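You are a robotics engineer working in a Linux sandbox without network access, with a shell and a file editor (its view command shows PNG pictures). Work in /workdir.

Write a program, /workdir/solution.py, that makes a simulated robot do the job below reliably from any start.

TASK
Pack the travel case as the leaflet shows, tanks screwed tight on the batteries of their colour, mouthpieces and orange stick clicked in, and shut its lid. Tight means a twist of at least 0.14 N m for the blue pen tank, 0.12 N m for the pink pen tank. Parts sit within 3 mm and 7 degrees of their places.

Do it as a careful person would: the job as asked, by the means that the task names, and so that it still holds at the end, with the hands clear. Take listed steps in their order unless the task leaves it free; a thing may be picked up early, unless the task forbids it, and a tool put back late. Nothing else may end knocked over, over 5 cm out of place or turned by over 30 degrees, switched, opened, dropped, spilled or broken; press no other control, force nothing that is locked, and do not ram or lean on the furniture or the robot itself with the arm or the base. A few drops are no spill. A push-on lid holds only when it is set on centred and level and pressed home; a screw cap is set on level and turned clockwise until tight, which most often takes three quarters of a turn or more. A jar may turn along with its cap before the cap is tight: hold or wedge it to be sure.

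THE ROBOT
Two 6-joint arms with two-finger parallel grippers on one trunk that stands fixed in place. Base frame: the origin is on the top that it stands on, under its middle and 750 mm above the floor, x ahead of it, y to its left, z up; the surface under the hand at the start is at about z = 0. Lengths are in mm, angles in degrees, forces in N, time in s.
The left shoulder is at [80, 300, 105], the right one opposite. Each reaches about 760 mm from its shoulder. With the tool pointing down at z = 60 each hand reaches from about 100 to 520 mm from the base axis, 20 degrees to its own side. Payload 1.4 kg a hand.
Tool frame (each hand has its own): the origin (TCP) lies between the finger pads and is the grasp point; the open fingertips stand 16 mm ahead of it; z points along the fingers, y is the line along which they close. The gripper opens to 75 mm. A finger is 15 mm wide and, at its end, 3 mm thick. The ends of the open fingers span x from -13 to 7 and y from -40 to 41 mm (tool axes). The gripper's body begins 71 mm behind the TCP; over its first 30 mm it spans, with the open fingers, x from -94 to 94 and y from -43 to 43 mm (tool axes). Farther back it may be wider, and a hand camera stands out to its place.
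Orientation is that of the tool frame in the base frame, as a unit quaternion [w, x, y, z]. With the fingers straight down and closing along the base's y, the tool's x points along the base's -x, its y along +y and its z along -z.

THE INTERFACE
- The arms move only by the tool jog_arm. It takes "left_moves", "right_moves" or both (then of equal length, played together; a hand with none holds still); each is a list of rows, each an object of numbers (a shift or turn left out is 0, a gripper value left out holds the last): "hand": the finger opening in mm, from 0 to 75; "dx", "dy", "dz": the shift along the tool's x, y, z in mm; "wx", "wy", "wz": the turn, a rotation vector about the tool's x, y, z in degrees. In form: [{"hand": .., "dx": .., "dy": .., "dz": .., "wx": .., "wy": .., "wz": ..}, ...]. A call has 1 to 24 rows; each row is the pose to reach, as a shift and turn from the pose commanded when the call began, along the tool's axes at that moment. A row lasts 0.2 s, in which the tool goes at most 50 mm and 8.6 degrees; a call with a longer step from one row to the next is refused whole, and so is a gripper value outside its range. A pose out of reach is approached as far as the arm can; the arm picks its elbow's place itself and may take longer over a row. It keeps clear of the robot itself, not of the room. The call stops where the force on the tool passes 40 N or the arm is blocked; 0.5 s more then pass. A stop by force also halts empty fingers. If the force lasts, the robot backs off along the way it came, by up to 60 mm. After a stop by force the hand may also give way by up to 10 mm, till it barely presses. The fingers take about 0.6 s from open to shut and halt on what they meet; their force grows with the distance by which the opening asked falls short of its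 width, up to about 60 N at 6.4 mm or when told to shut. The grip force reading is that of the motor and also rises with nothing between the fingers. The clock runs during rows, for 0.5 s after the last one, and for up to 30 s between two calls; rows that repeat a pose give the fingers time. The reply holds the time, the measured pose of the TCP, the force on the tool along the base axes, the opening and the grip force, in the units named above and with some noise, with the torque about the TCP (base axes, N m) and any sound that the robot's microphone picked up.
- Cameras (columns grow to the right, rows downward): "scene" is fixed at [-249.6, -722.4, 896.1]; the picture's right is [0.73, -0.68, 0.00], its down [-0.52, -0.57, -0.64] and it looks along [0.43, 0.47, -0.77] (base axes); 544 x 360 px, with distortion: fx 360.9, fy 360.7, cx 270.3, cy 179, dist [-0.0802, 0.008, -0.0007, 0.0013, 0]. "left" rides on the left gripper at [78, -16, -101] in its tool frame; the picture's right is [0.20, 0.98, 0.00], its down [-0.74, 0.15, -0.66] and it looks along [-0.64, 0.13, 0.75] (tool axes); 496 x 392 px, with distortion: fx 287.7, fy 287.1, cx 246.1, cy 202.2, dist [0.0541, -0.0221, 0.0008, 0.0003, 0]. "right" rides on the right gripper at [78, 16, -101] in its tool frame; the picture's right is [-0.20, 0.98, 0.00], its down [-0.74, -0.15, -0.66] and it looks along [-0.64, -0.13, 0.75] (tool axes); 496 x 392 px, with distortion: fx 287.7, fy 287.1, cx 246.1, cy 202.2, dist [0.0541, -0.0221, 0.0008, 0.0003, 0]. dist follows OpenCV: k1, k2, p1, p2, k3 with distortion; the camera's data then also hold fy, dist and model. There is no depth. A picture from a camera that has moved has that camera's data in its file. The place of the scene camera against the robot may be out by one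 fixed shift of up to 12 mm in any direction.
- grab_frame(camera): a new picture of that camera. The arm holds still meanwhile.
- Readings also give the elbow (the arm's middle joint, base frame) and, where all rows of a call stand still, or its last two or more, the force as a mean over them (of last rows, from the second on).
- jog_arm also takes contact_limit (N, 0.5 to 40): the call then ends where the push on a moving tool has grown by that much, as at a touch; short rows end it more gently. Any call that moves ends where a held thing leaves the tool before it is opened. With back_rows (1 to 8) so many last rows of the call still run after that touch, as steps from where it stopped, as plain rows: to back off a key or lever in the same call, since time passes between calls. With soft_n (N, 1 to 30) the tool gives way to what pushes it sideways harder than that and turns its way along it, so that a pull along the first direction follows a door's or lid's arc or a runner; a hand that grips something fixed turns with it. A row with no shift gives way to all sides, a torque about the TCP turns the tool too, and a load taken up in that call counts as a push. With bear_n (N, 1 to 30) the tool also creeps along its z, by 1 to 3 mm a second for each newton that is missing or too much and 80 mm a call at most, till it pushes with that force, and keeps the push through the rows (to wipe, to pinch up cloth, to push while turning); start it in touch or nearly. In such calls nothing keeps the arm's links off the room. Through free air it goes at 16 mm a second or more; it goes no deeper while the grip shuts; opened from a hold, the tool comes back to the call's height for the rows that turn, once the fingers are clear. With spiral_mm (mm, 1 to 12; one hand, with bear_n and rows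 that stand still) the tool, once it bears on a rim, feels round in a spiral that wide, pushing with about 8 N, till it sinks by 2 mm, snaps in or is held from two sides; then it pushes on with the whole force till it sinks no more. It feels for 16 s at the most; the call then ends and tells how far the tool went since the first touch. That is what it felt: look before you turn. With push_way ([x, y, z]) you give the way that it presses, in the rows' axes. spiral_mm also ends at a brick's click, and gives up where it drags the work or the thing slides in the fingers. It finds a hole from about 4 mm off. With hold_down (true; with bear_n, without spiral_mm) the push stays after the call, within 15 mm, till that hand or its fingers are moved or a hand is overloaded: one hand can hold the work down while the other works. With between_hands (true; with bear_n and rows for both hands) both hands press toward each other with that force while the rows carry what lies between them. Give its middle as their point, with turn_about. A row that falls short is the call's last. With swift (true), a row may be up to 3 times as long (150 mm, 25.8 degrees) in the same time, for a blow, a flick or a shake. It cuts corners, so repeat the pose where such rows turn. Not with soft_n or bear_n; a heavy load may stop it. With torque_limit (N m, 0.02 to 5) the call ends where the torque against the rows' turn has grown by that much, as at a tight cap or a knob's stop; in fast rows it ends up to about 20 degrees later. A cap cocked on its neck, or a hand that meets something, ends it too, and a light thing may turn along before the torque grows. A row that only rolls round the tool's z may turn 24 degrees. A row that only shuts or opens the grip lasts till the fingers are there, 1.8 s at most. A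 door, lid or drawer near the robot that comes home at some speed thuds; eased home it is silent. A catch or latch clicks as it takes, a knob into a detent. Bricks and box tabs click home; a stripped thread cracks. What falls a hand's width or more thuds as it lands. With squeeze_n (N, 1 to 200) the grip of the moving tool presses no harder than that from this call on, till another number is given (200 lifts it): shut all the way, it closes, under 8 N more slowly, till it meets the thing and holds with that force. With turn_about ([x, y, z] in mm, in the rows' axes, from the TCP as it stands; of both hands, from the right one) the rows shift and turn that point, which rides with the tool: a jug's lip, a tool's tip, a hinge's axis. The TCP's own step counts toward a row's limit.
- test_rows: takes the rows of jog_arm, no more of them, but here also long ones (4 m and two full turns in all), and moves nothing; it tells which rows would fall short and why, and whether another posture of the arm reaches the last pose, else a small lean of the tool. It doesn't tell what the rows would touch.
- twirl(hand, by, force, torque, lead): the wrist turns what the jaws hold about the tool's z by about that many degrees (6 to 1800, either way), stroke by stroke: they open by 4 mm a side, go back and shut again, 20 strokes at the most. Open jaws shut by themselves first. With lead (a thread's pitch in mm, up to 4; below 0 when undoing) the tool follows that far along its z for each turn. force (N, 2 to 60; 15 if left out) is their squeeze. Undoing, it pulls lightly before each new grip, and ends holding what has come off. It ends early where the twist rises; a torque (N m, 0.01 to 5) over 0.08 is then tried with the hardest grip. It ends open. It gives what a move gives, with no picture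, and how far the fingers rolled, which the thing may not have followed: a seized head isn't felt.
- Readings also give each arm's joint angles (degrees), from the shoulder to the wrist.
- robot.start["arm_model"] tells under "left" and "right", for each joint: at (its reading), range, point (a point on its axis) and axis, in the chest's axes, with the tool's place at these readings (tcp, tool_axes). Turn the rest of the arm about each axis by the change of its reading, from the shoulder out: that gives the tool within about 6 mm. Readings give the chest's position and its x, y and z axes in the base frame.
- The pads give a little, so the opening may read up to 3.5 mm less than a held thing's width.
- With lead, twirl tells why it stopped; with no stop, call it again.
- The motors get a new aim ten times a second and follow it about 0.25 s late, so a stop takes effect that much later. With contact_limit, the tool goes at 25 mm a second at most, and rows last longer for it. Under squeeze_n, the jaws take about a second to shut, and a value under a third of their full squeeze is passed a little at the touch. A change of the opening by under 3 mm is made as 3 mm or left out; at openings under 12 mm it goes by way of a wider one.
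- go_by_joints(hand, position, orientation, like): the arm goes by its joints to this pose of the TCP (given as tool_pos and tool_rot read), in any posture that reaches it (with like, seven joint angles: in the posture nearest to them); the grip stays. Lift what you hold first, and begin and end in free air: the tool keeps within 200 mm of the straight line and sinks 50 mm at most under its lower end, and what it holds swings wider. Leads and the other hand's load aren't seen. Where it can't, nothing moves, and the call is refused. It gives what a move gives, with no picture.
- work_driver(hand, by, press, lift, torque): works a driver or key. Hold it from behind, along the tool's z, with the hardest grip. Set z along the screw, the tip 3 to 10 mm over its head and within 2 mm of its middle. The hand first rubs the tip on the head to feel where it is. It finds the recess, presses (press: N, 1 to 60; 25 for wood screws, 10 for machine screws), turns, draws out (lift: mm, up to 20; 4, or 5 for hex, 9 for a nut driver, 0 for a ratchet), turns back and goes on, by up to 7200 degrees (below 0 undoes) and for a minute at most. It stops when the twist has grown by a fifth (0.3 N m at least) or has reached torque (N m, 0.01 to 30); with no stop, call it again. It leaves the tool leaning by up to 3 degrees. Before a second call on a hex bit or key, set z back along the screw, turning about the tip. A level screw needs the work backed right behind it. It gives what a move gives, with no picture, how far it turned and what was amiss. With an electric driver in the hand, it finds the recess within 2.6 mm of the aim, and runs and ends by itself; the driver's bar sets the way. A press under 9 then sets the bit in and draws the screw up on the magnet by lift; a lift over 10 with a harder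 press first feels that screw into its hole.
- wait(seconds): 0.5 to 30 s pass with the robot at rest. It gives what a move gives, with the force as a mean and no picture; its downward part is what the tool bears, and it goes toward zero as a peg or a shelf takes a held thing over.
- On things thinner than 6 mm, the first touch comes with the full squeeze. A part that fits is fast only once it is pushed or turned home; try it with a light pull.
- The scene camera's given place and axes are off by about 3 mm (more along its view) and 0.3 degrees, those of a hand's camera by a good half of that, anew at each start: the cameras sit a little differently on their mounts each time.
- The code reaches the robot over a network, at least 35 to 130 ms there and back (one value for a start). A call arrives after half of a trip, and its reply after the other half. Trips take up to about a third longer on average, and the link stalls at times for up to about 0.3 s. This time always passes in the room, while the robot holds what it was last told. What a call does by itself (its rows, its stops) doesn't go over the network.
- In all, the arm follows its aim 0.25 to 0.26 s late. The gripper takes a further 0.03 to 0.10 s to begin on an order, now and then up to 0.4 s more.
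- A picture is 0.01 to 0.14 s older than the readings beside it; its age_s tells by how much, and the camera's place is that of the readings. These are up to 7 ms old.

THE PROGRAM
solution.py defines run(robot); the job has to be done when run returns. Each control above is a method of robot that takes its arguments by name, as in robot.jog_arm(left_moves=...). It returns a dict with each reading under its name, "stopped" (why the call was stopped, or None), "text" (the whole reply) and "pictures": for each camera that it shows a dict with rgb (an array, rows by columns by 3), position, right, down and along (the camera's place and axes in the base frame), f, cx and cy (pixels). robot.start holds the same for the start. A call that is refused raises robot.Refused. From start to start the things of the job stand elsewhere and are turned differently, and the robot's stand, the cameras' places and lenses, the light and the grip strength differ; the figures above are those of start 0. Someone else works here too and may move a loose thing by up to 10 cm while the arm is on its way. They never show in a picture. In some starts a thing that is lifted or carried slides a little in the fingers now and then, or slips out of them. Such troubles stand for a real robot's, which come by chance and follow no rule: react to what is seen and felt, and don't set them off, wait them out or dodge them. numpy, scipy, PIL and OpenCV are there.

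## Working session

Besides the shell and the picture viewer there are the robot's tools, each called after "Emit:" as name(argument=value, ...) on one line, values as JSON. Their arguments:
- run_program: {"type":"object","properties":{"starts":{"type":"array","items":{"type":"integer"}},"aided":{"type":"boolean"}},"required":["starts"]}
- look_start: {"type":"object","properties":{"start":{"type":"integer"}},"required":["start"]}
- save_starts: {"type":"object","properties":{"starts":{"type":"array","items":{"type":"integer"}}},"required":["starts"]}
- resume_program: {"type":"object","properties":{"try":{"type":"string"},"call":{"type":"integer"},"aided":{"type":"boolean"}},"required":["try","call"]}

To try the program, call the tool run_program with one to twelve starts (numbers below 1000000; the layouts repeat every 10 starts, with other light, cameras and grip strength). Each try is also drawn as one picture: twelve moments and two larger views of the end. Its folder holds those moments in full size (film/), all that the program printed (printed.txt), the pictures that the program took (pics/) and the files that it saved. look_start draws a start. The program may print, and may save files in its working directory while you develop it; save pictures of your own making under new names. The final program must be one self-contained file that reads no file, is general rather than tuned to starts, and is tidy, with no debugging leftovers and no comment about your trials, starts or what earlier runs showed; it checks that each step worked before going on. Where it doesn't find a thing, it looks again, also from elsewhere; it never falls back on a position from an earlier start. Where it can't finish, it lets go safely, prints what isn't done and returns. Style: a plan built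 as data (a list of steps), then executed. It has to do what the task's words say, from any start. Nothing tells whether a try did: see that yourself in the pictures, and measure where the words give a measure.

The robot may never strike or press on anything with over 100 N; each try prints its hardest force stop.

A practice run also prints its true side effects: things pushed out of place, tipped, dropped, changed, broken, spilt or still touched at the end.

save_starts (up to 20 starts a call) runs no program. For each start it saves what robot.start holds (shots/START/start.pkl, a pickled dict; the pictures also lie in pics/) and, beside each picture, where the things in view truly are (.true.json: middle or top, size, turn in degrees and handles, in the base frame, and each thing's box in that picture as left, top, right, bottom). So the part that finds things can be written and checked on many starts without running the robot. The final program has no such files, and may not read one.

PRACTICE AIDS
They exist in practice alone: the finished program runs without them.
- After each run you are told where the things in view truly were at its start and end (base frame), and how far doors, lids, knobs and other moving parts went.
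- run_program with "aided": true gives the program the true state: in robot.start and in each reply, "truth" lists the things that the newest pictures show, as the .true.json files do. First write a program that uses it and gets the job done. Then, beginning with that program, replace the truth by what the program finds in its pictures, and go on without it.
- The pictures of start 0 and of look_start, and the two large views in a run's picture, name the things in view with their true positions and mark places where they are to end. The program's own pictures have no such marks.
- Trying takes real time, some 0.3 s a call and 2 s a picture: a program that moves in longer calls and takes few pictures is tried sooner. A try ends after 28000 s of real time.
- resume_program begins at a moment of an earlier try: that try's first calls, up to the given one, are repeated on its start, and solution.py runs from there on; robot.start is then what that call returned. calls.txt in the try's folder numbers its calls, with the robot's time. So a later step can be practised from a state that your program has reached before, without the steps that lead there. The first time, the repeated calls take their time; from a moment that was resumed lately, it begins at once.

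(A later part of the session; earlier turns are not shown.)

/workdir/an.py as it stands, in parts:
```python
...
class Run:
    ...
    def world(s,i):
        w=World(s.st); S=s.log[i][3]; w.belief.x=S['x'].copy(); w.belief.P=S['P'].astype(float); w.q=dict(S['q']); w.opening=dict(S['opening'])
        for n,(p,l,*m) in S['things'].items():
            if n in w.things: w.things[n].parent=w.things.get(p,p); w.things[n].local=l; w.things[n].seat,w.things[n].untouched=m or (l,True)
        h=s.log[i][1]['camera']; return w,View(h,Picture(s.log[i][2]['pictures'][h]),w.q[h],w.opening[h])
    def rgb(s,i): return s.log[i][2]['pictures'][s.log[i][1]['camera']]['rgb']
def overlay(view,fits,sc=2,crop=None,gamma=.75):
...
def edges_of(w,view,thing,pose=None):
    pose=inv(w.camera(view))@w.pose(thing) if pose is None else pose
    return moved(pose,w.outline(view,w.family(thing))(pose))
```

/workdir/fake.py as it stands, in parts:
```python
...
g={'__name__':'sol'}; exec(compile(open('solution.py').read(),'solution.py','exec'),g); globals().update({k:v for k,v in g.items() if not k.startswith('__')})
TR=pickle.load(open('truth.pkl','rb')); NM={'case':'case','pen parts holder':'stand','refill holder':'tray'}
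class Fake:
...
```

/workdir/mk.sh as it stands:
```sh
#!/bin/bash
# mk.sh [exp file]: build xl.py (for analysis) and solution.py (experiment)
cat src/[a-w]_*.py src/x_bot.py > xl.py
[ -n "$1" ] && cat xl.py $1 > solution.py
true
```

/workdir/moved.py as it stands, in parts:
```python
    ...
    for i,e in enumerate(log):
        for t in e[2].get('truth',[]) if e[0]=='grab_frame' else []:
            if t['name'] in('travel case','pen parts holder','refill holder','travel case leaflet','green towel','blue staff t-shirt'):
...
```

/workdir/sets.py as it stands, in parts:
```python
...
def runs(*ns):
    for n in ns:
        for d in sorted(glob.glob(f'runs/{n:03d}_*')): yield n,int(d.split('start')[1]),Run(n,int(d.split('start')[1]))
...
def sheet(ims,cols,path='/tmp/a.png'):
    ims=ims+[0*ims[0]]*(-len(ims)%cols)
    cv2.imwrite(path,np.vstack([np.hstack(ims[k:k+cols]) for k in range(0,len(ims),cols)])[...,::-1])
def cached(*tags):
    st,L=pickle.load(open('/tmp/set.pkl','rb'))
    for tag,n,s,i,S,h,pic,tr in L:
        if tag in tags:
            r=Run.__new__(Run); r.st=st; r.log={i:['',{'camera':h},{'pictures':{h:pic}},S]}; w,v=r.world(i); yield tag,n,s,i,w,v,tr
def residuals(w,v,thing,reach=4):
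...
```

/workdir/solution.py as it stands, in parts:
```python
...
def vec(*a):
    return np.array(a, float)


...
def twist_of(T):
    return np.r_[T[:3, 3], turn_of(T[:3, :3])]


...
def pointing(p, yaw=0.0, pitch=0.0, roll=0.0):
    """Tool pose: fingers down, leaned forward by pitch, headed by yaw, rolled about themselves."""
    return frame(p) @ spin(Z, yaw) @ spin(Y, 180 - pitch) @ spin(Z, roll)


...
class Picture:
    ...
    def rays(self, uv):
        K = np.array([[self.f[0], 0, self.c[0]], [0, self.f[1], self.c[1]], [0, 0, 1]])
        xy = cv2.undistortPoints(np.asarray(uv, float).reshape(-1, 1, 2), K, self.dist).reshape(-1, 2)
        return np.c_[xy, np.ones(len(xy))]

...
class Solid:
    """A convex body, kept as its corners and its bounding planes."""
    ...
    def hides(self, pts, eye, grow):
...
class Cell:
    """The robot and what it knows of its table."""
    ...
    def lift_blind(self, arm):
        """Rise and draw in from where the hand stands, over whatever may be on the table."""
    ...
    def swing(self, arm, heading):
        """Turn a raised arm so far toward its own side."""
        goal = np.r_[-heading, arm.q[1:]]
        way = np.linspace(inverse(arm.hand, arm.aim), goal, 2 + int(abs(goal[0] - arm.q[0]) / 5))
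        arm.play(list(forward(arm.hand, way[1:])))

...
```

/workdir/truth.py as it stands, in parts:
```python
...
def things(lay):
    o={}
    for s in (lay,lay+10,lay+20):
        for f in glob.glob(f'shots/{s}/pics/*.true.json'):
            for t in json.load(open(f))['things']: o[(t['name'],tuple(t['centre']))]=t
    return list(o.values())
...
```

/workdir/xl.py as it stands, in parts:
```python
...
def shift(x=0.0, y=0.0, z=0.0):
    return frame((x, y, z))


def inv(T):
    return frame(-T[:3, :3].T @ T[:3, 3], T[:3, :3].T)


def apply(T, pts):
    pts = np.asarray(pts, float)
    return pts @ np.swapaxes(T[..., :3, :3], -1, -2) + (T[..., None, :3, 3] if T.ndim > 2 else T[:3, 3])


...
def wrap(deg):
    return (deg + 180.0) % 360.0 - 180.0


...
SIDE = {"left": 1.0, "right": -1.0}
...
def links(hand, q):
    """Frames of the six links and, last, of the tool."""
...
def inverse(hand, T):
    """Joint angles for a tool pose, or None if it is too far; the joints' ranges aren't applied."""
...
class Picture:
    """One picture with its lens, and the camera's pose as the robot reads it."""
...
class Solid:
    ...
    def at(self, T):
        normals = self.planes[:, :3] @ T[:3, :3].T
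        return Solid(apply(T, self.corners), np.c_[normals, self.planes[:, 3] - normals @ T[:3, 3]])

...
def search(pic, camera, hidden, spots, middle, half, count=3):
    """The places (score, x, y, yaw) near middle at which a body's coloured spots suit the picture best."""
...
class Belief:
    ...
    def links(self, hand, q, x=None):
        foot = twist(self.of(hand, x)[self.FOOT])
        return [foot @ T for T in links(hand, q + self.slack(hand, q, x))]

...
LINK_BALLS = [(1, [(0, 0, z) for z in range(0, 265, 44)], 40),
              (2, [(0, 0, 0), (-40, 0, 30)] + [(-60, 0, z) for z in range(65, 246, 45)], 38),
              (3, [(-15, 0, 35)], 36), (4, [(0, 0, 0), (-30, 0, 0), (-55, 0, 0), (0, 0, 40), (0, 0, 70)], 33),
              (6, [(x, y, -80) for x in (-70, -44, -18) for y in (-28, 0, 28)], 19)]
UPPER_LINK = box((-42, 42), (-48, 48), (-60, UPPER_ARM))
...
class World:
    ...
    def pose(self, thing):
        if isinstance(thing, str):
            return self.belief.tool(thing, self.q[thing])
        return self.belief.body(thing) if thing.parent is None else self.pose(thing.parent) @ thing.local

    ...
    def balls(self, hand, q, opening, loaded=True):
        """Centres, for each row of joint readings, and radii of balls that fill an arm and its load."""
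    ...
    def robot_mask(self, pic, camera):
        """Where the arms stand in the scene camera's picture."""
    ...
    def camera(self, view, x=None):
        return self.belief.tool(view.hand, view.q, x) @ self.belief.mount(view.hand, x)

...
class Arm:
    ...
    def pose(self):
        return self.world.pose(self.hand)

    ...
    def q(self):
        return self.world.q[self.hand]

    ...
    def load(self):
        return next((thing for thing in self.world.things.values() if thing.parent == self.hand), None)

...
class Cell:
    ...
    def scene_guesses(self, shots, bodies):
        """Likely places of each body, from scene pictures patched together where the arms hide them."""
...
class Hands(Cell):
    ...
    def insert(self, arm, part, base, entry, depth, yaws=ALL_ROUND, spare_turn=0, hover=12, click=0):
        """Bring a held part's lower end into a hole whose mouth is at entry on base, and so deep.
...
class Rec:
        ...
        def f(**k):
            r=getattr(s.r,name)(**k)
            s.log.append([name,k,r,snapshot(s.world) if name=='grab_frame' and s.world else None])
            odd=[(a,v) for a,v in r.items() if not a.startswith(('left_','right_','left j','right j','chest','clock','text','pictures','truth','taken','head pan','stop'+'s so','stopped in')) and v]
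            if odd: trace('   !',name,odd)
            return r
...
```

```bash
cd /workdir && for s in 40 41 46; do sed -n '/click the stick/,/pack the wall plug/p' runs/028_start$s/trace.txt | grep -v "head pan\|sight" | cut -c1-130; done
```

```text
504 ===== 12 click the stick into the wall plug
507 part stick 0.85 53 [0.07 0.09 0.00 0.02 0.15 0.02]
509 part stick 0.82 51 [0.16 0.19 0.01 -0.33 0.20 -0.12]
513 grip stick 9.00
516 load stick 1.00 30 [0.10 0.07 -0.08 0.35 0.44 0.27] [1.29 -0.11 39.47] [-0.55 0.35 -57.30]
518 part wall plug 0.90 78 [0.02 -0.06 0.00 -0.11 0.02 0.04]
518 load stick 0.97 29 [0.10 0.05 -0.08 0.30 0.25 0.27] [1.20 -0.10 39.47] [-0.37 0.30 -57.30]
520 part wall plug 0.81 63 [-0.36 -0.25 -0.00 0.08 -0.90 -0.00]
521 ready
522 sunk [-0.00 0.53 0.27] [2.60 -6.40 2.90]
523 sunk [0.09 0.35 -0.04] [1.20 -3.10 4.40]
524 sunk [-0.06 0.47 -0.24] [-0.30 -1.00 5.10]
525 sunk [-0.06 0.18 -0.34] [0.70 -0.50 4.10]
526 sunk [0.14 -0.01 -0.55] [0.30 -3.50 8.10]
527 sunk [-0.20 0.21 -0.63] [0.40 0.80 6.60]
528 sunk [-0.05 -0.10 -0.82] [0.50 -0.60 8.70]
529 sunk [-0.17 0.38 -0.92] [1.20 -1.60 10.00]
530 sunk [-0.17 0.38 -1.01] [0.60 -2.40 11.90]
534 part wall plug 0.84 61 [-0.21 -0.25 0.00 0.02 -0.42 -0.21]
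536 ready
537 sunk [0.44 -0.19 -0.08] [-0.50 0.90 2.30]
538 sunk [0.68 -0.37 -0.08] [1.40 -3.90 4.10]
539 sunk [0.48 -0.11 -0.27] [0.80 -2.30 5.10]
540 sunk [0.22 0.51 -0.72] [-0.80 1.00 7.90]
541 sunk [1.14 -1.31 -0.58] [2.20 -3.60 7.40]
542 sunk [0.39 0.01 -0.66] [1.30 -5.80 11.30]
546 part wall plug 0.80 66 [-0.01 -0.20 0.01 -0.07 0.07 -0.17]
546 load stick 0.90 27 [0.08 0.06 -0.06 0.14 0.45 0.25] [1.28 -0.01 39.49] [-0.57 0.13 -57.30]
550 ready
551 sunk [0.02 -0.50 -0.20] [-0.40 -1.00 2.40]
552 sunk [-0.54 -0.24 -0.40] [-2.70 5.10 0.00]
553 sunk [-0.23 -0.22 -0.40] [0.00 0.30 4.50]
554 sunk [-0.13 -0.31 -0.61] [-0.20 1.50 4.40]
555 sunk [-0.15 0.01 -0.51] [1.40 -5.20 8.90]
556 sunk [-0.03 -0.40 -0.81] [0.30 -1.40 8.60]
557 sunk [-0.03 -0.40 -0.91] [1.00 -2.50 11.90]
561 part wall plug 0.78 68 [-0.05 -0.03 0.00 -0.17 -0.11 -0.12]
568 ready
569 sunk [0.79 -0.40 0.16] [0.60 -1.80 2.50]
570 sunk [0.55 -0.03 -0.01] [1.30 -3.20 4.10]
571 sunk [0.70 -0.02 -1.51] [0.10 1.80 2.30]
572 sunk [0.62 0.64 -2.29] [1.50 -4.20 5.50]
573 sunk [0.42 0.45 -3.07] [-1.20 0.90 3.40]
574 sunk [0.56 0.52 -3.28] [-0.20 -1.60 5.80]
575 sunk [0.30 1.00 -4.74] [-1.80 3.50 4.30]
576 sunk [0.48 0.20 -5.40] [-1.40 4.20 4.40]
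577 sunk [0.84 -0.14 -5.62] [0.70 -2.20 9.30]
578 sunk [0.64 -0.50 -5.99] [-0.90 4.70 6.20]
579 sunk [0.42 0.17 -6.28] [-0.20 -0.50 10.00]
580 sunk [0.36 0.33 -6.67] [-0.30 1.00 10.30]
581 sunk [0.10 0.45 -7.31] [-2.30 4.10 9.60]
582 sunk [0.45 -0.32 -7.54] [0.10 -2.60 13.50]
583    ! jog_arm [[heard snap]]
583 sunk [0.29 -0.21 -11.60] [0.20 -0.70 12.60]
590 ===== 13 pack the wall plug
501 ===== 12 click the stick into the wall plug
504 part stick 0.95 59 [0.04 -0.08 0.01 -0.41 0.19 -0.26]
506 part stick 0.81 50 [0.09 0.12 0.01 -0.29 0.18 -0.02]
511 grip stick 9.20
514 load stick 0.93 26 [0.07 -0.01 0.02 0.07 0.24 0.09] [0.56 -0.04 38.72] [-0.03 0.07 -57.30]
516 part wall plug 0.87 66 [-0.09 -0.05 0.01 -0.11 -0.04 -0.25]
516 load stick 0.96 27 [0.01 -0.04 -0.04 0.06 0.35 0.02] [0.55 -0.07 38.66] [-0.14 0.06 -57.30]
518 part wall plug 0.76 54 [-0.05 -0.25 0.01 0.15 -0.02 -0.24]
525 ready
526 sunk [1.59 -0.21 -0.39] [0.80 -0.30 1.40]
527 sunk [1.50 -0.20 -0.59] [0.20 0.00 3.10]
528 sunk [0.88 0.49 -0.45] [-1.10 2.60 2.30]
529 sunk [0.72 0.50 -0.71] [-2.40 5.10 1.50]
530 sunk [1.19 -0.11 -0.74] [-0.80 1.50 4.30]
531 sunk [1.01 0.13 -1.11] [-0.40 0.80 7.20]
532 sunk [0.68 0.45 -1.23] [-2.20 4.00 3.90]
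533 sunk [0.92 0.52 -1.26] [-0.50 -0.30 9.00]
534 sunk [0.99 0.38 -1.43] [0.00 -1.80 11.20]
538 part wall plug 0.81 67 [-0.09 -0.08 0.00 -0.21 0.01 -0.16]
539 ready
540 sunk [1.54 0.85 -0.02] [0.40 -3.10 3.40]
541 sunk [1.63 0.95 0.13] [1.30 -5.90 5.20]
542 sunk [1.51 0.89 -0.02] [2.00 -5.50 4.80]
543 sunk [1.35 -0.21 -0.60] [0.00 0.50 3.50]
544 sunk [1.06 -0.44 -0.80] [-1.30 5.70 2.30]
545 sunk [1.55 -0.17 -0.80] [1.40 -2.00 6.70]
546 sunk [1.25 0.11 -0.98] [0.20 -1.30 6.90]
547 sunk [1.45 0.12 -1.09] [0.10 -2.20 9.50]
548 sunk [1.47 -0.09 -1.23] [-0.10 -2.60 10.40]
549 sunk [1.35 0.03 -1.39] [-0.90 -2.00 10.40]
550 sunk [1.35 -0.45 -1.29] [0.30 -0.50 11.50]
554 part wall plug 0.90 73 [-0.04 -0.15 0.01 -0.08 -0.02 -0.22]
554 load stick 0.96 27 [0.03 0.00 -0.13 0.12 0.53 0.15] [0.66 -0.06 38.57] [-0.32 0.12 -57.30]
556 ready
557 sunk [0.85 -0.50 -0.93] [0.40 1.70 -0.60]
558 sunk [0.69 0.05 -1.76] [0.70 -2.20 3.40]
559 sunk [0.73 0.00 -2.32] [0.90 -2.70 3.00]
560 sunk [0.21 0.65 -3.16] [-0.50 0.60 3.40]
561 sunk [0.50 0.19 -3.36] [0.70 1.20 4.30]
562 sunk [0.34 0.34 -4.48] [0.80 -2.20 5.60]
563 sunk [0.24 -0.01 -4.89] [-1.00 2.70 5.40]
564 sunk [0.62 -0.46 -5.40] [0.30 -0.60 8.70]
565 sunk [0.31 -0.06 -5.64] [1.20 -0.40 8.30]
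566 sunk [0.17 0.21 -6.09] [0.20 -1.90 9.90]
567 sunk [0.10 -0.46 -6.44] [-2.60 5.60 7.00]
568 sunk [-0.28 0.07 -6.86] [-1.10 2.50 9.70]
569 sunk [-0.18 0.08 -7.16] [-1.00 1.60 12.20]
570 sunk [-0.01 0.67 -7.58] [-1.20 -0.60 12.90]
571 sunk [-0.00 0.69 -7.73] [-0.10 -0.90 14.30]
572 sunk [-0.06 0.16 -8.40] [-1.60 3.20 12.80]
573    ! jog_arm [[heard snap]]
573 sunk [-0.14 0.52 -12.10] [-0.60 0.30 14.70]
580 ===== 13 pack the wall plug
490 ===== 12 click the stick into the wall plug
493 part stick 0.95 59 [0.04 0.04 0.01 -0.29 0.42 -0.17]
495 part stick 0.77 48 [0.11 0.17 0.01 -0.26 0.23 -0.02]
499 grip stick 9.20
502 load stick 0.96 25 [0.08 0.08 -0.11 0.15 -0.08 0.24] [-0.45 0.00 38.34] [0.60 0.15 -57.30]
504 part wall plug 0.91 70 [-0.13 -0.03 0.00 0.04 0.07 -0.17]
504 load stick 1.00 26 [0.04 0.09 -0.10 0.02 -0.03 0.22] [-0.47 0.08 38.36] [0.55 0.02 -57.30]
506 part wall plug 0.83 65 [-0.01 -0.25 0.01 -0.09 0.17 -0.21]
510 ready
511 sunk [-0.59 0.00 -0.18] [1.60 -2.00 4.50]
512 sunk [-0.69 0.09 -0.18] [1.10 -4.30 5.20]
513 sunk [-1.23 0.46 -0.41] [-1.50 4.10 2.10]
514 sunk [-0.56 -0.21 -0.47] [1.00 -2.40 7.50]
515 sunk [-0.47 -0.22 -0.71] [1.00 -0.20 7.60]
516 sunk [-0.57 -0.22 -0.81] [1.00 -3.30 10.10]
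517 sunk [-0.52 -0.32 -0.90] [1.20 -1.40 9.00]
518 sunk [-0.76 0.07 -1.00] [2.00 -3.10 11.40]
522 part wall plug 0.83 63 [-0.15 -0.09 0.00 -0.09 -0.04 -0.24]
524 ready
525 sunk [-0.27 1.09 -1.03] [-1.00 0.10 -0.20]
526 sunk [0.15 0.96 -1.74] [-0.30 -0.60 2.40]
527 sunk [-0.20 -0.13 -1.87] [-1.80 6.20 -0.80]
528 sunk [0.24 0.41 -2.20] [-0.40 -1.30 3.40]
529 sunk [0.78 -0.60 -2.88] [-1.20 4.60 2.20]
530 sunk [0.14 0.29 -3.43] [-0.90 1.20 3.70]
531 sunk [0.33 0.10 -3.63] [0.10 -0.60 5.50]
532 sunk [0.57 -0.08 -5.33] [0.80 0.00 7.90]
533 sunk [0.39 0.25 -5.87] [0.00 -2.70 9.30]
534 sunk [0.66 -0.49 -6.29] [-0.80 0.40 8.10]
535 sunk [0.12 0.50 -6.51] [-2.80 3.20 8.10]
536 sunk [0.30 -0.30 -6.41] [-0.30 -1.30 11.20]
537 sunk [0.22 -0.12 -7.19] [-0.90 2.20 10.30]
538 sunk [0.22 -0.12 -7.29] [0.00 0.80 12.60]
539 sunk [0.10 -0.02 -7.89] [-0.40 0.10 14.20]
540    ! jog_arm [[heard snap]]
540 sunk [0.10 0.12 -11.63] [0.00 0.30 12.90]
547 ===== 13 pack the wall plug
```

```bash
cd /workdir && grep "guess" runs/028_start4*/trace.txt | cut -c9-110 | awk 'NR<=30' ; python3 - <<'E'
import sys; sys.path.insert(0,'/workdir')
from sets import *
r=Run(28,43); ims=[]
for i in (779,789,791,793):
    w,v=r.world(i); t=w.things['red refill']; print(i,v.q.round(0),w.camera(v)[:3,3].round(0))
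    im=overlay(v,[edges_of(w,v,w.things['case'])],1)
    S=UPPER_LINK.at(inv(w.camera(v))@w.belief.links(v.hand,v.q)[1])
    ims.append(im)
sc=[e[2]['pictures']['scene']['rgb'] for e in r.log if e[0]=='grab_frame' and e[1]['camera']=='scene']
ims.append(cv2.resize(sc[1][150:360,150:416],(496,392),interpolation=cv2.INTER_CUBIC)); ims.append(cv2.resize(sc[3][150:360,150:416],(496,392),interpolation=cv2.INTER_CUBIC))
sheet(ims,3)
E
```

```text
_start40/trace.txt:15 guess case [0.42 212.00 -231.00 272.00] 0.31
_start40/trace.txt:15 guess pen parts holder [0.18 158.00 -276.00 342.00] 0.12
_start40/trace.txt:15 guess refill holder [0.47 176.00 -486.00 272.00] 0.09
_start41/trace.txt:15 guess case [0.35 206.00 -198.00 268.00] 0.27
_start41/trace.txt:15 guess pen parts holder [0.44 161.00 42.00 270.00] 0.19
_start41/trace.txt:15 guess refill holder [0.25 149.00 -483.00 258.00] 0.11
_start42/trace.txt:15 guess case [0.47 188.00 48.00 96.00] 0.31
_start42/trace.txt:15 guess pen parts holder [0.40 215.00 -231.00 96.00] 0.13
_start42/trace.txt:15 guess refill holder [0.47 221.00 297.00 86.00] 0.11
_start43/trace.txt:15 guess case [0.34 200.00 -228.00 274.00] 0.23
_start43/trace.txt:15 guess pen parts holder [0.37 182.00 51.00 262.00] 0.21
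_start43/trace.txt:15 guess refill holder [0.45 209.00 -495.00 270.00] 0.11
_start44/trace.txt:15 guess case [0.45 227.00 -222.00 270.00] 0.31
_start44/trace.txt:15 guess pen parts holder [0.28 191.00 57.00 280.00] 0.16
_start44/trace.txt:15 guess refill holder [0.51 197.00 -468.00 264.00] 0.08
_start45/trace.txt:15 guess case [0.48 212.00 -243.00 262.00] 0.34
_start45/trace.txt:15 guess pen parts holder [0.52 149.00 42.00 270.00] 0.16
_start45/trace.txt:15 guess refill holder [0.44 209.00 -486.00 274.00] 0.09
_start46/trace.txt:15 guess case [0.39 206.00 -201.00 278.00] 0.28
_start46/trace.txt:15 guess pen parts holder [0.40 170.00 36.00 274.00] 0.19
_start46/trace.txt:15 guess refill holder [0.47 203.00 -477.00 260.00] 0.10
_start47/trace.txt:15 guess case [0.45 191.00 -66.00 86.00] 0.31
_start47/trace.txt:15 guess pen parts holder [0.51 224.00 -348.00 88.00] 0.20
_start47/trace.txt:15 guess refill holder [0.41 215.00 198.00 94.00] 0.06
_start48/trace.txt:15 guess case [0.34 218.00 -195.00 262.00] 0.25
_start48/trace.txt:15 guess pen parts holder [0.38 158.00 51.00 266.00] 0.25
_start48/trace.txt:15 guess refill holder [0.47 206.00 -480.00 270.00] 0.13
_start49/trace.txt:15 guess case [0.36 215.00 -246.00 266.00] 0.24
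_start49/trace.txt:15 guess pen parts holder [0.32 167.00 33.00 270.00] 0.28
_start49/trace.txt:15 guess refill holder [0.44 176.00 -501.00 280.00] 0.12
779 [-26. -34. 137.  75.  91.  23.] [  98. -253.  186.]
789 [-26. -34. 137.  75.  91.  23.] [  98. -253.  186.]
791 [-23. -23. 123.  75.  82.  36.] [ 170. -249.  236.]
793 [-10. -27. 124.  78.  96. -44.] [  99. -393.  232.]
```

View /tmp/a.png

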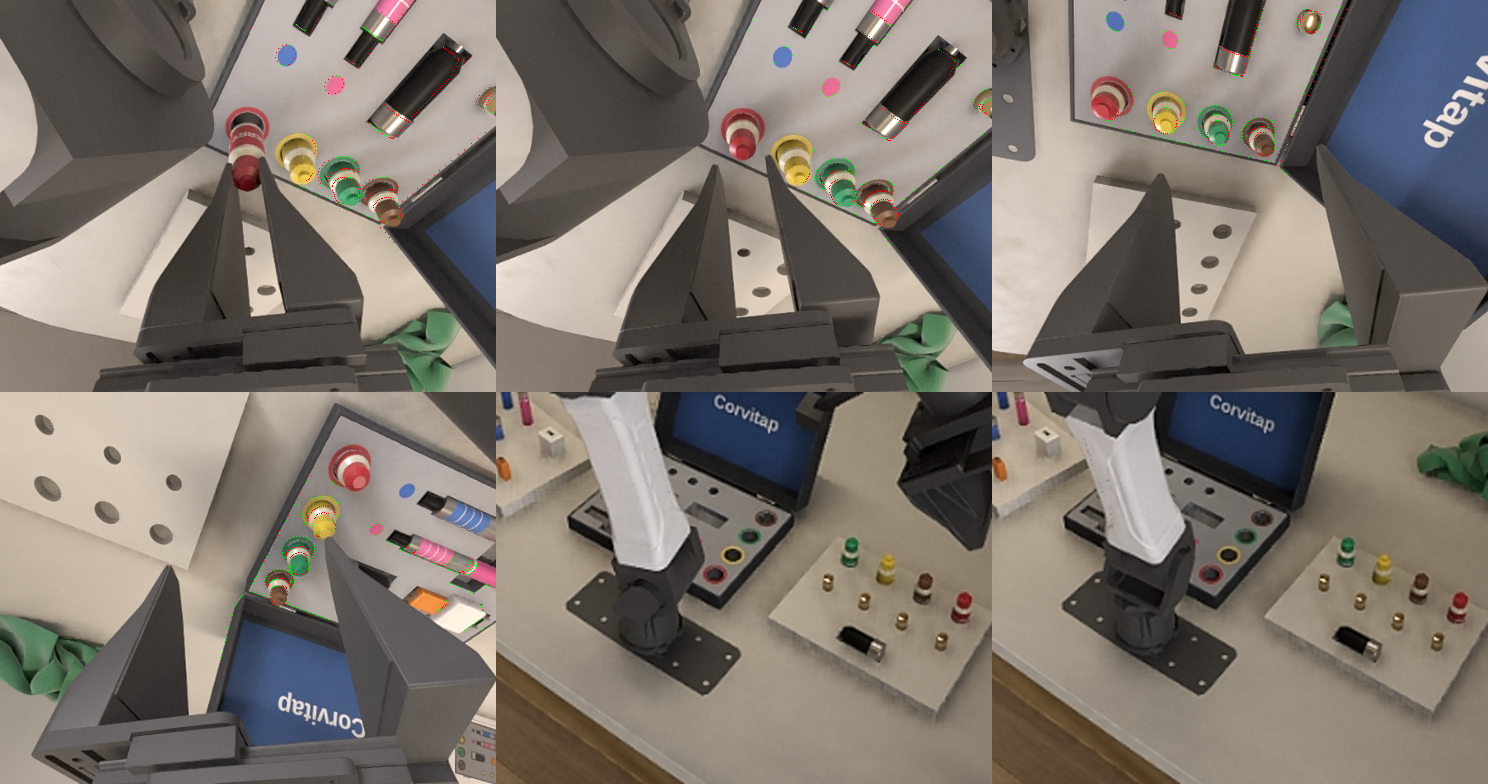

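```bash
cd /workdir && cat > exp/e14.py <<'E'

def experiment(robot):
    c=Cell(robot); w=c.world; out=[]
    for arm in c.arms.values(): c.lift_blind(arm)
    arm=c.arms['right']; c.swing(arm,20)
    def rows(poses): return [dict(zip(("dx","dy","dz","wx","wy","wz"),twist_of(inv(arm.aim)@T).round(3).tolist())) for T in poses]
    first=True
    for heading in (-15,25):
      for z,pitch in ((30,0),(55,0),(90,0),(130,5),(60,-12),(60,20)):
        for roll in range(-90,91,15):
            u=vec(math.cos(math.radians(heading)),math.sin(math.radians(heading)),0)
            rs=[200]+list(np.linspace(160,72,23))
            poses=[pointing(vec(60,-300,z)+r*u,heading,pitch,roll) for r in rs]
            try: r=robot.test_rows(right_moves=rows(poses))
            except robot.Refused as e: print('refused',e); continue
            if first: print(r['text'][:900]); first=False
            out.append((heading,z,pitch,roll,rs,poses,r['text']))
    pickle.dump(out,open('tests.pkl','wb'))
E
./mk.sh exp/e14.py; python3 -c "compile(open('solution.py').read(),'s','exec')"
cat > /tmp/a.py <<'E'
import sys; sys.path.insert(0,'/workdir')
from sets import *
def link(r,hw,top):
    a=np.radians(np.arange(0,360,30)); return Solid([(r*np.cos(t),y,r*np.sin(t)) for t in a for y in (-hw,hw)]+[(x,y,top) for x in (-30,30) for y in (-30,30)])
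ims=[]
for s,ii in ((43,(779,791,793)),(45,(766,795,797))):
  r=Run(28,s)
  for i in ii:
    w,v=r.world(i); im=overlay(v,[],1); pic=v.pic
    uv=np.stack(np.meshgrid(np.arange(0,496,2),np.arange(0,392,2)),-1).reshape(-1,2); P=pic.rays(uv)*400
    for S,col in ((UPPER_LINK,(255,0,0)),(link(36,40,264),(0,255,0))):
        S=S.at(inv(w.camera(v))@w.belief.links(v.hand,v.q)[1]); m=S.hides(P,np.zeros(3),0.8).reshape(196,248).astype(np.uint8)
        cs,_=cv2.findContours(m,cv2.RETR_LIST,cv2.CHAIN_APPROX_NONE); cv2.drawContours(im,[2*c for c in cs],-1,col,1)
    ims.append(im)
sheet(ims,3)
E
python3 /tmp/a.py
```

```text
(no output)
```

Emit:
run_program(starts=[1], aided=true)

```text
start 1: the program ran to its end; ended at 16 s after 163 calls; force stops 0; side effects: none; picture: runs/029_start1/film.png
truly, at the start (base frame, mm): travel case middle [216.0, -208.0, 11.0], turned -93.0 degrees; blue pen battery middle [215.0, 110.0, 41.0], turned -90.0 degrees; pink pen battery middle [215.0, 60.0, 41.0], turned -90.0 degrees; white wall plug middle [205.0, -15.0, 27.0], turned -180.0 degrees; short car plug middle [119.0, -474.0, 21.0], turned 161.0 degrees; tobacco refill middle [204.0, -527.0, 27.0], turned -109.0 degrees; brass pen coil middle [173.0, -468.0, 18.0], turned -109.0 degrees; vanilla refill middle [219.0, -484.0, 27.0], turned -109.0 degrees; brass pen coil middle [158.0, -511.0, 18.0], turned -109.0 degrees; cherry refill middle [189.0, -571.0, 27.0], turned -109.0 degrees; brass pen coil middle [143.0, -555.0, 18.0], turned -109.0 degrees; blue pen tank middle [168.0, 60.0, 31.0], turned -90.0 degrees; black mouthpiece middle [120.0, 110.0, 24.0], turned -90.0 degrees; pink pen tank middle [168.0, 110.0, 31.0], turned -90.0 degrees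; black mouthpiece middle [120.0, 60.0, 24.0], turned -90.0 degrees; orange charging stick middle [130.0, -15.0, 29.0], turned 180.0 degrees
truly, at the end (base frame, mm): travel case middle [216.0, -208.0, 11.0], turned -93.0 degrees; blue pen battery middle [215.0, 110.0, 41.0], turned -90.0 degrees; pink pen battery middle [215.0, 60.0, 41.0], turned -90.0 degrees; white wall plug middle [205.0, -15.0, 27.0], turned -180.0 degrees; short car plug middle [119.0, -474.0, 21.0], turned 161.0 degrees; brass pen coil middle [158.0, -511.0, 18.0], turned -109.0 degrees; cherry refill middle [189.0, -571.0, 27.0], turned -109.0 degrees; brass pen coil middle [143.0, -555.0, 18.0], turned -109.0 degrees; blue pen tank middle [168.0, 60.0, 31.0], turned -90.0 degrees; black mouthpiece middle [120.0, 110.0, 24.0], turned -90.0 degrees; pink pen tank middle [168.0, 110.0, 31.0], turned -90.0 degrees; black mouthpiece middle [120.0, 60.0, 24.0], turned -90.0 degrees; orange charging stick middle [130.0, -15.0, 29.0], turned 180.0 degrees; blue staff t-shirt middle [234.0, 350.0, 41.0], its own corners (two of the hem, then the upper outer ends) [[232.0, 481.0, 4.0], [257.0, 331.0, 2.0], [127.0, 446.0, 1.0], [298.0, 434.0, 1.0]], the middle of its top edge [208.0, 220.0, 7.0], 13% lying open; travel case lid middle [352.0, -214.0, 88.0], turned to 112.0 degrees (shut 0.0, open 112.0); travel case leaflet middle [485.0, 68.0, 133.0], turned -78.0 degrees
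truly, parts that move: travel case lid turns from 0 (shut) to 112 (open) degrees: 112 at the start, 112 to 112 on the way, 112 at the end
right hand would fall short: row 11, 12, 13, 14, 15, 16, 17, 18, 19, 20, 21, 22, 23, 24 (row 11: the arm would meet the robot's body; short by 5.0 mm and 0.0 degrees; no clear posture reaches the last pose from here)
```

View /tmp/a.png

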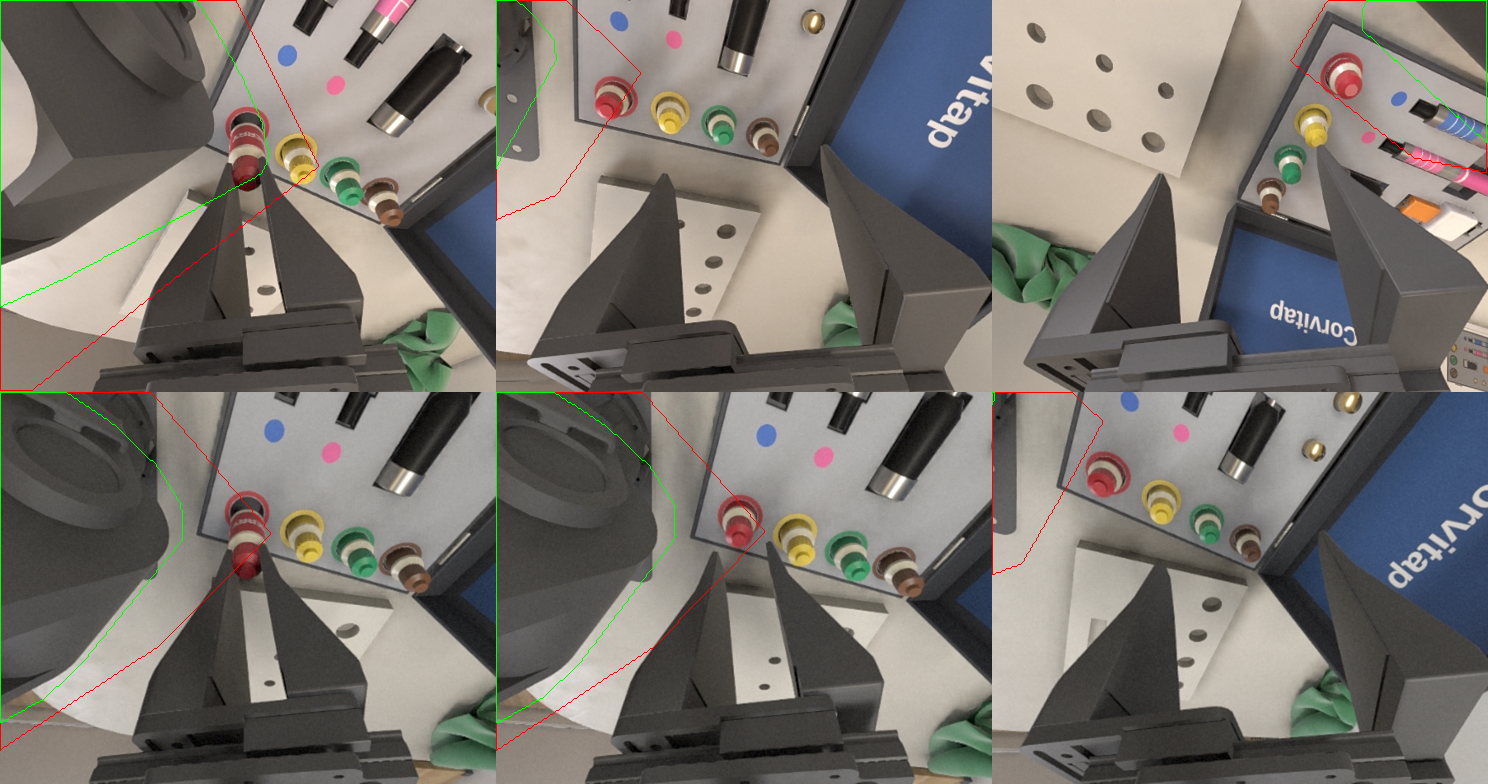

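```bash
cd /workdir && cat > /tmp/t.py <<'E'
import sys; sys.path.insert(0,'/workdir')
import pickle,re
from xl import *
L=pickle.load(open('/workdir/runs/029_start1/tests.pkl','rb')); st=pickle.load(open('/workdir/shots/1/start.pkl','rb')); w=World(st); hand='right'
def own(q):
    c,r=w.balls(hand,q,75,False)
    upper, outer = len(LINK_BALLS[0][1]), sum(len(pts) for _, pts, _ in LINK_BALLS[:3])
    foot = apply(shift(60, 300 * SIDE[hand]), [(0, y, z) for y, z in ((-65, -35), (65, -35), (0, 10), (0, 55))])
    trunk=np.vstack([c[0,:upper],foot]); rt=np.r_[r[:upper],[48]*4]
    d=np.linalg.norm(c[0,outer:,None]-trunk,axis=2)-r[outer:,None]-rt
    i,j=np.unravel_index(d.argmin(),d.shape); return d.min(),i,j
line={}
for heading,z,pitch,roll,rs,poses,text in L:
    m=re.search(r'\(row (\d+): ([^;]*); short by ([\d.]+)',text)
    if not m: s='ok'
    else:
        k=int(m[1])-1; q=inverse(hand,poses[k])
        if 'body' in m[2] and q is not None: g,i,j=own(q); s='%d:%.0f(%d,%d)'%(rs[k],g,i,j)
        else: s='%d%s'%(rs[k],m[2][:1]+m[2].split()[-1][:3])
    line.setdefault((heading,z,pitch),[]).append(s)
for k,v in line.items(): print(k,' '.join(v))
E
python3 /tmp/t.py
```

```text
(-15, 30, 0) 124:3(51,0) 124:8(51,0) 116:11(51,0) 112:2(14,1) 148:4(14,1) 156:-0(14,1) 156:3(14,1) 124:-3(14,1) 80:-0(14,1) 96:8(50,0) 112:8(50,0) 124:8(50,0) 128:7(50,0)
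(-15, 55, 0) 124:0(51,0) 124:5(51,0) 116:9(51,0) 108:4(14,1) 140:3(14,1) 148:-3(14,1) 144:-2(14,1) 108:-7(14,1) 80:5(14,1) 96:5(50,0) 112:5(50,0) 124:5(50,0) 124:0(50,0)
(-15, 90, 0) 112:2(43,0) 108:1(43,0) 104:4(37,0) 96:7(37,0) 96:-10(14,2) 108:-14(14,2) 108:-11(14,2) ok 80:6(36,0) 96:7(36,0) 104:4(36,0) 112:4(42,0) 112:2(42,0)
(-15, 130, 5) 100:3(21,0) 100:3(19,0) 96:2(19,0) 92:6(19,0) 80:-2(14,3) 72:-11(14,3) ok ok 76:3(18,0) 88:3(18,0) 100:6(18,0) 100:3(18,0) 100:3(20,0)
(-15, 60, -12) 108:0(51,0) 108:4(43,0) 100:5(43,0) 88:6(43,0) 104:-3(14,2) 112:-10(14,2) 112:-7(14,2) 72:-10(14,2) 72:7(18,10) 88:6(42,0) 100:5(42,0) 108:4(42,0) 108:0(50,0)
(-15, 60, 20) 144:5(51,0) 144:10(51,0) 136:12(51,0) 144:6(14,1) 160:-9(14,0) 160:-23(14,0) 160:-19(14,0) 156:-3(14,0) 100:-4(14,1) 120:10(50,0) 136:12(50,0) 144:10(50,0) 148:9(50,0)
(25, 30, 0) 124:3(51,0) 124:8(51,0) 116:11(51,0) 112:2(14,1) 148:4(14,1) 156:-0(14,1) 156:3(14,1) 124:-3(14,1) 80:-0(14,1) 96:8(50,0) 112:8(50,0) 124:8(50,0) 128:7(50,0)
(25, 55, 0) 124:0(51,0) 124:5(51,0) 116:9(51,0) 108:4(14,1) 140:3(14,1) 148:-3(14,1) 144:-2(14,1) 108:-7(14,1) 80:5(14,1) 96:5(50,0) 112:5(50,0) 124:5(50,0) 124:0(50,0)
(25, 90, 0) 112:2(43,0) 108:1(43,0) 104:4(37,0) 96:7(37,0) 92:-12(14,2) 108:-14(14,2) 108:-11(14,2) ok 80:6(36,0) 96:7(36,0) 104:4(36,0) 112:4(42,0) 112:2(42,0)
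(25, 130, 5) 100:3(21,0) 100:3(19,0) 100:6(19,0) 92:6(19,0) 80:-2(14,3) 72:-11(14,3) ok ok 76:3(18,0) 92:6(18,0) 100:6(18,0) 100:3(18,0) 100:3(20,0)
(25, 60, -12) 108:0(51,0) 108:4(43,0) 100:5(43,0) 88:6(43,0) 104:-3(14,2) 112:-10(14,2) 112:-7(14,2) 72:-10(14,2) 72:7(18,10) 88:6(42,0) 100:5(42,0) 108:4(42,0) 108:0(50,0)
(25, 60, 20) 144:5(51,0) 144:10(51,0) 136:12(51,0) 140:3(14,1) 160:-9(14,0) 160:-23(14,0) 160:-19(14,0) 156:-3(14,0) 100:-4(14,1) 120:10(50,0) 136:12(50,0) 144:10(50,0) 148:9(50,0)
```

```bash
cd /workdir && sed -n '/pack the wall plug/,/pack coil 1/p' runs/028_start47/trace.txt | grep -v "head pan\|sight" | cut -c1-170; cat > /tmp/a.py <<'E'
import sys; sys.path.insert(0,'/workdir')
from sets import *
r=Run(28,40)
sc=[e[2]['pictures']['scene']['rgb'] for e in r.log if e[0]=='grab_frame' and e[1]['camera']=='scene']
sheet(sc[:4],2)
E
python3 /tmp/a.py; sed -n '1,30p' runs/028_start40/trace.txt | cut -c1-120
```

```text
520 ===== 13 pack the wall plug
522 part wall plug 0.79 108 [-0.00 0.05 -0.00 0.07 -0.81 -0.19]
524 part wall plug 0.72 89 [0.05 0.06 -0.01 -0.01 -1.20 -0.08]
528 grip wall plug 9.00
531 slid? wall plug 0.55 48 0.73 68 [-0.18 4.58 0.20 -0.03 1.90 2.20]
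531 load wall plug 0.73 68 [-0.18 4.58 0.20 -0.03 1.90 2.20] [-3.09 -0.22 79.50] [2.65 0.02 -57.24]
531 meet 147.43 16.71 27
533 load wall plug 0.79 73 [-0.18 -0.00 -0.99 -0.01 0.71 -3.12] [-2.41 -0.07 78.54] [1.93 -0.11 -57.27]
536 offered 0.84 89 [-1.42 -0.89 1.39 -0.05 1.15 0.37]
539 offered 0.85 79 [-0.25 -0.43 0.80 0.15 0.95 0.65]
541 offered 0.84 75 [0.20 -0.01 0.88 0.16 0.33 0.81]
544 grip wall plug 29.20
549 load wall plug 0.92 92 [-0.15 -0.15 -0.32 0.68 -0.27 -0.72] [-23.60 -0.09 28.58] [52.40 -0.38 -23.19]
552 load wall plug 0.80 81 [-0.26 0.19 0.24 -0.02 -0.29 -0.44] [-23.71 0.38 29.14] [52.41 -0.41 -23.17]
554 load wall plug 0.92 93 [0.02 0.21 -0.02 -0.25 0.16 -0.68] [-23.29 0.57 29.05] [52.22 -0.72 -23.58]
556 ready
559 dip -3.75
560 cornered [-0.58 -1.46 0.07]
561 at [[-1.13 0.45 0.65] [-1.14 0.25 1.29]] [0.80 -3.90 1.20]
561 at [[-1.13 0.45 0.65] [-1.14 0.25 1.29]] [0.80 -3.90 1.20]
562 load wall plug 0.96 49 [-0.33 0.11 -0.28 -0.27 -1.06 -0.14] [-24.04 0.25 28.29] [52.71 -0.23 -22.46]
562 at [[-1.72 -0.18 1.15] [-1.72 -0.38 0.12]] [0.80 -3.90 1.20]
562 at [[-1.72 -0.18 1.15] [-1.72 -0.38 0.12]] [0.80 -3.90 1.20]
568 placed wall plug 0.96 89 [0.37 0.49 0.74 -0.36 -1.37 -0.31]
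568 ===== 14 pack coil 1
0 ===== 0 find the case and the holders
15 guess case [0.42 212.00 -231.00 272.00] 0.31
15 guess pen parts holder [0.18 158.00 -276.00 342.00] 0.12
15 guess refill holder [0.47 176.00 -486.00 272.00] 0.09
17 sight case 1.00 281 1.42 [219.68 -236.83 272.77]
19 sight case 1.00 403 1.51 [222.14 -237.90 273.71]
21 sight case 1.00 363 2.16 [222.26 -238.64 273.99]
25 wide pen parts holder 0.20 75 1.56
29 wide pen parts holder 0.20 67 0.29
33 wide pen parts holder 0.17 67 0.75
36 wide pen parts holder 0.19 56 2.17
39 wide pen parts holder 0.26 86 1.06
42 wide pen parts holder 0.37 54 1.67
45 wide pen parts holder 0.82 438 1.16
45 sight pen parts holder 0.82 438 1.16 [153.28 32.72 269.98]
47 sight pen parts holder 0.87 526 1.45 [150.99 38.01 268.38]
49 sight pen parts holder 0.88 477 1.90 [149.54 37.32 267.48]
54 sight pen parts holder 0.89 633 1.85 [159.11 41.30 269.60]
57 sight pen parts holder 0.93 684 2.63 [157.92 41.02 269.34]
60 sight pen parts holder 0.88 551 2.08 [157.72 41.23 269.31]
64 sight refill holder 0.83 474 1.91 [194.05 -487.98 273.47]
66 sight refill holder 0.78 548 1.14 [193.92 -488.49 273.52]
68 sight refill holder 0.89 650 2.80 [193.72 -488.02 273.49]
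69 ===== 1 start the blue tank on its battery
72 sight pen parts holder 0.83 490 1.68 [157.25 41.35 269.27]
72 part blue tank 0.92 71 [0.02 -0.05 -0.00 0.00 -0.09 0.00]
74 sight pen parts holder 0.87 383 3.19 [157.03 41.47 269.30]
74 part blue tank 0.94 79 [0.08 -0.07 0.01 0.03 -0.25 0.00]
79 grip blue tank 12.80
80 sight pen parts holder 0.88 432 2.35 [157.18 41.66 269.34]
```

View /tmp/a.png

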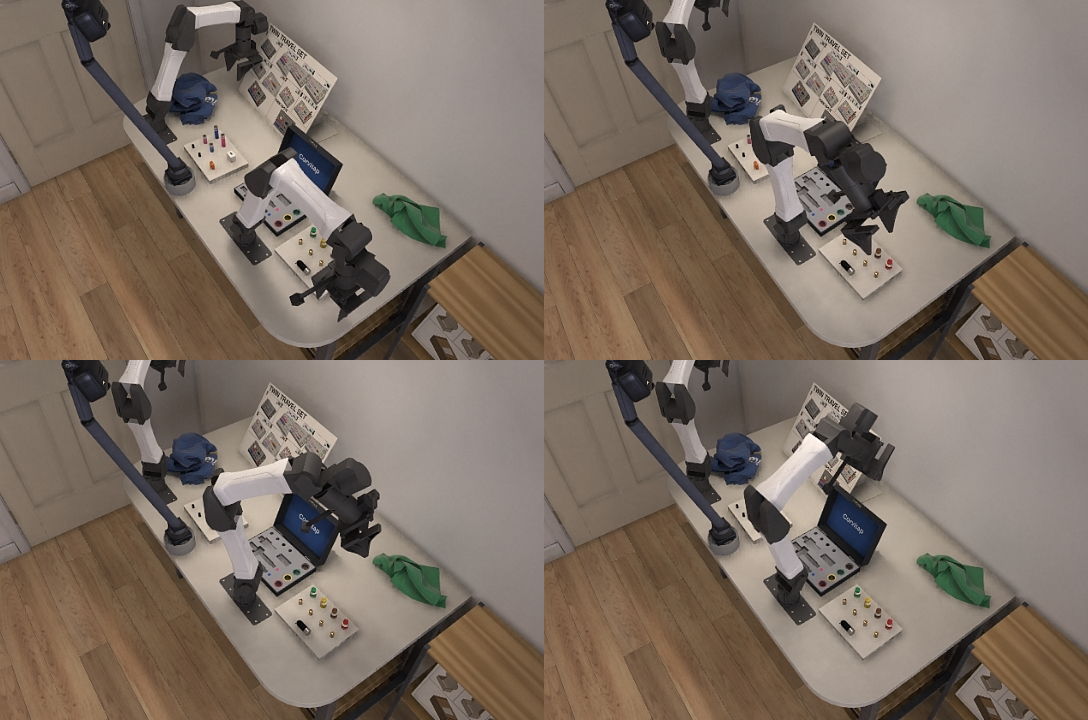

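```bash
cd /workdir && python3 - <<'E'
from sets import *
r=Run(28,47)
for i in [i for i in r.pics if 521<=i<=549]:
    w,v=r.world(i); tr={t['name']:t['centre'] for t in r.log[i][2]['truth']}
    off=np.array(tr.get('pen parts holder',[0,0,0]))
    print(i,v.hand,'tool',w.pose('right')[:3,3].round(1),'plug',apply(w.pose(w.things['wall plug']),23*Z).round(1),tr.get('white wall plug'),'stick',apply(w.pose(w.things['stick']),19*Z).round(1),tr.get('orange charging stick'))
E
```

```text
521 right tool [ 199.5 -285.3  106.9] plug [ 199.5 -285.5   27. ] [197.0, -290.0, 27.0] stick [ 199.8 -285.4   59.9] [197.0, -291.0, 59.0]
523 right tool [ 199.9 -287.1   80.6] plug [ 199.5 -285.8   27. ] [197.0, -290.0, 27.0] stick [ 199.5 -286.3   59.9] [197.0, -291.0, 59.0]
528 right tool [ 199.6 -286.5   79. ] plug [ 199.6 -286.    27. ] [197.0, -290.0, 27.0] stick [ 199.5 -286.7   59.9] [197.0, -291.0, 59.0]
530 right tool [ 200.2 -286.9  104. ] plug [ 200.3 -285.9   52. ] [198.0, -290.0, 52.0] stick [ 200.2 -286.6   84.9] [198.0, -290.0, 84.0]
532 right tool [305.1   0.  317.2] plug [337.7  37.1 289.5] [337.0, 27.0, 292.0] stick [318.4  15.6 305.4] [319.0, 6.0, 308.0]
535 left tool [305.1   0.2 317.4] plug [336.8  36.6 290. ] [337.0, 27.0, 292.0] stick [317.9  15.1 306.1] None
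538 left tool [304.6   0.1 317. ] plug [336.3  36.5 289.4] [337.0, 27.0, 292.0] stick [317.5  15.  305.6] None
540 left tool [304.5   0.3 316.6] plug [336.1  36.7 289.1] [337.0, 27.0, 292.0] stick [317.3  15.2 305.3] None
548 left tool [ 262.9 -353.4  288.8] plug [335.9  36.7 288.9] [337.0, 27.0, 292.0] stick [317.1  15.1 305.1] None
```

```bash
cd /workdir && cat > evscene.py <<'E'
# evscene.py RUN [start..] : scene guesses against the truth
from sets import *
import sys
TR=pickle.load(open('truth.pkl','rb')); NM={'case':'case','pen parts holder':'stand','refill holder':'tray'}
import xl
ims=[]
for n,s,r in runs(int(sys.argv[1])):
    if len(sys.argv)>2 and str(s) not in sys.argv[2:]: continue
    shots=[]
    for i,e in enumerate(r.log[:20]):
        if e[0]=='grab_frame' and e[1]['camera']=='scene':
            w=World(r.st); S=e[3]; w.q=dict(S['q']); w.opening=dict(S['opening']); d=e[2]['pictures']['scene']; p=Picture(d); shots.append((d,w.robot_mask(p,p.pose)))
    c=Cell.__new__(Cell); c.world=w; keep=[]; old=xl.search
    def spy(pic,cam,hid,*a): keep.append((pic,hid)); return old(pic,cam,hid,*a)
    xl.search=spy; G=c.scene_guesses(shots,w.bodies); xl.search=old; out=[]
    for b in w.bodies:
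        t=TR[s%10][NM[b.name]]; ok=[np.hypot(g[1]-t[0],g[2]-t[1])<35 and abs(wrap(g[3]-t[2]))<15 for g in G[b]]
        out.append('%s %s %.2f/%.2f'%(NM[b.name],ok.index(True) if any(ok) else 'MISS',G[b][0][0],G[b][1][0]))
    print(s,' | '.join(out))
    pic,hid=keep[0]; im=pic.rgb.copy(); im[hid>.5]*=(1,.5,.5); ims.append(cv2.resize(im.clip(0,255).astype(np.uint8)[60:330,100:430],None,fx=2,fy=2,interpolation=cv2.INTER_CUBIC))
sheet(ims[:4],2)
E
python3 evscene.py 28 40 49
```

```text
40 case 0 0.42/0.31 | stand MISS 0.18/0.12 | tray 0 0.47/0.09
49 case 0 0.36/0.24 | stand 0 0.32/0.28 | tray 0 0.44/0.12
```

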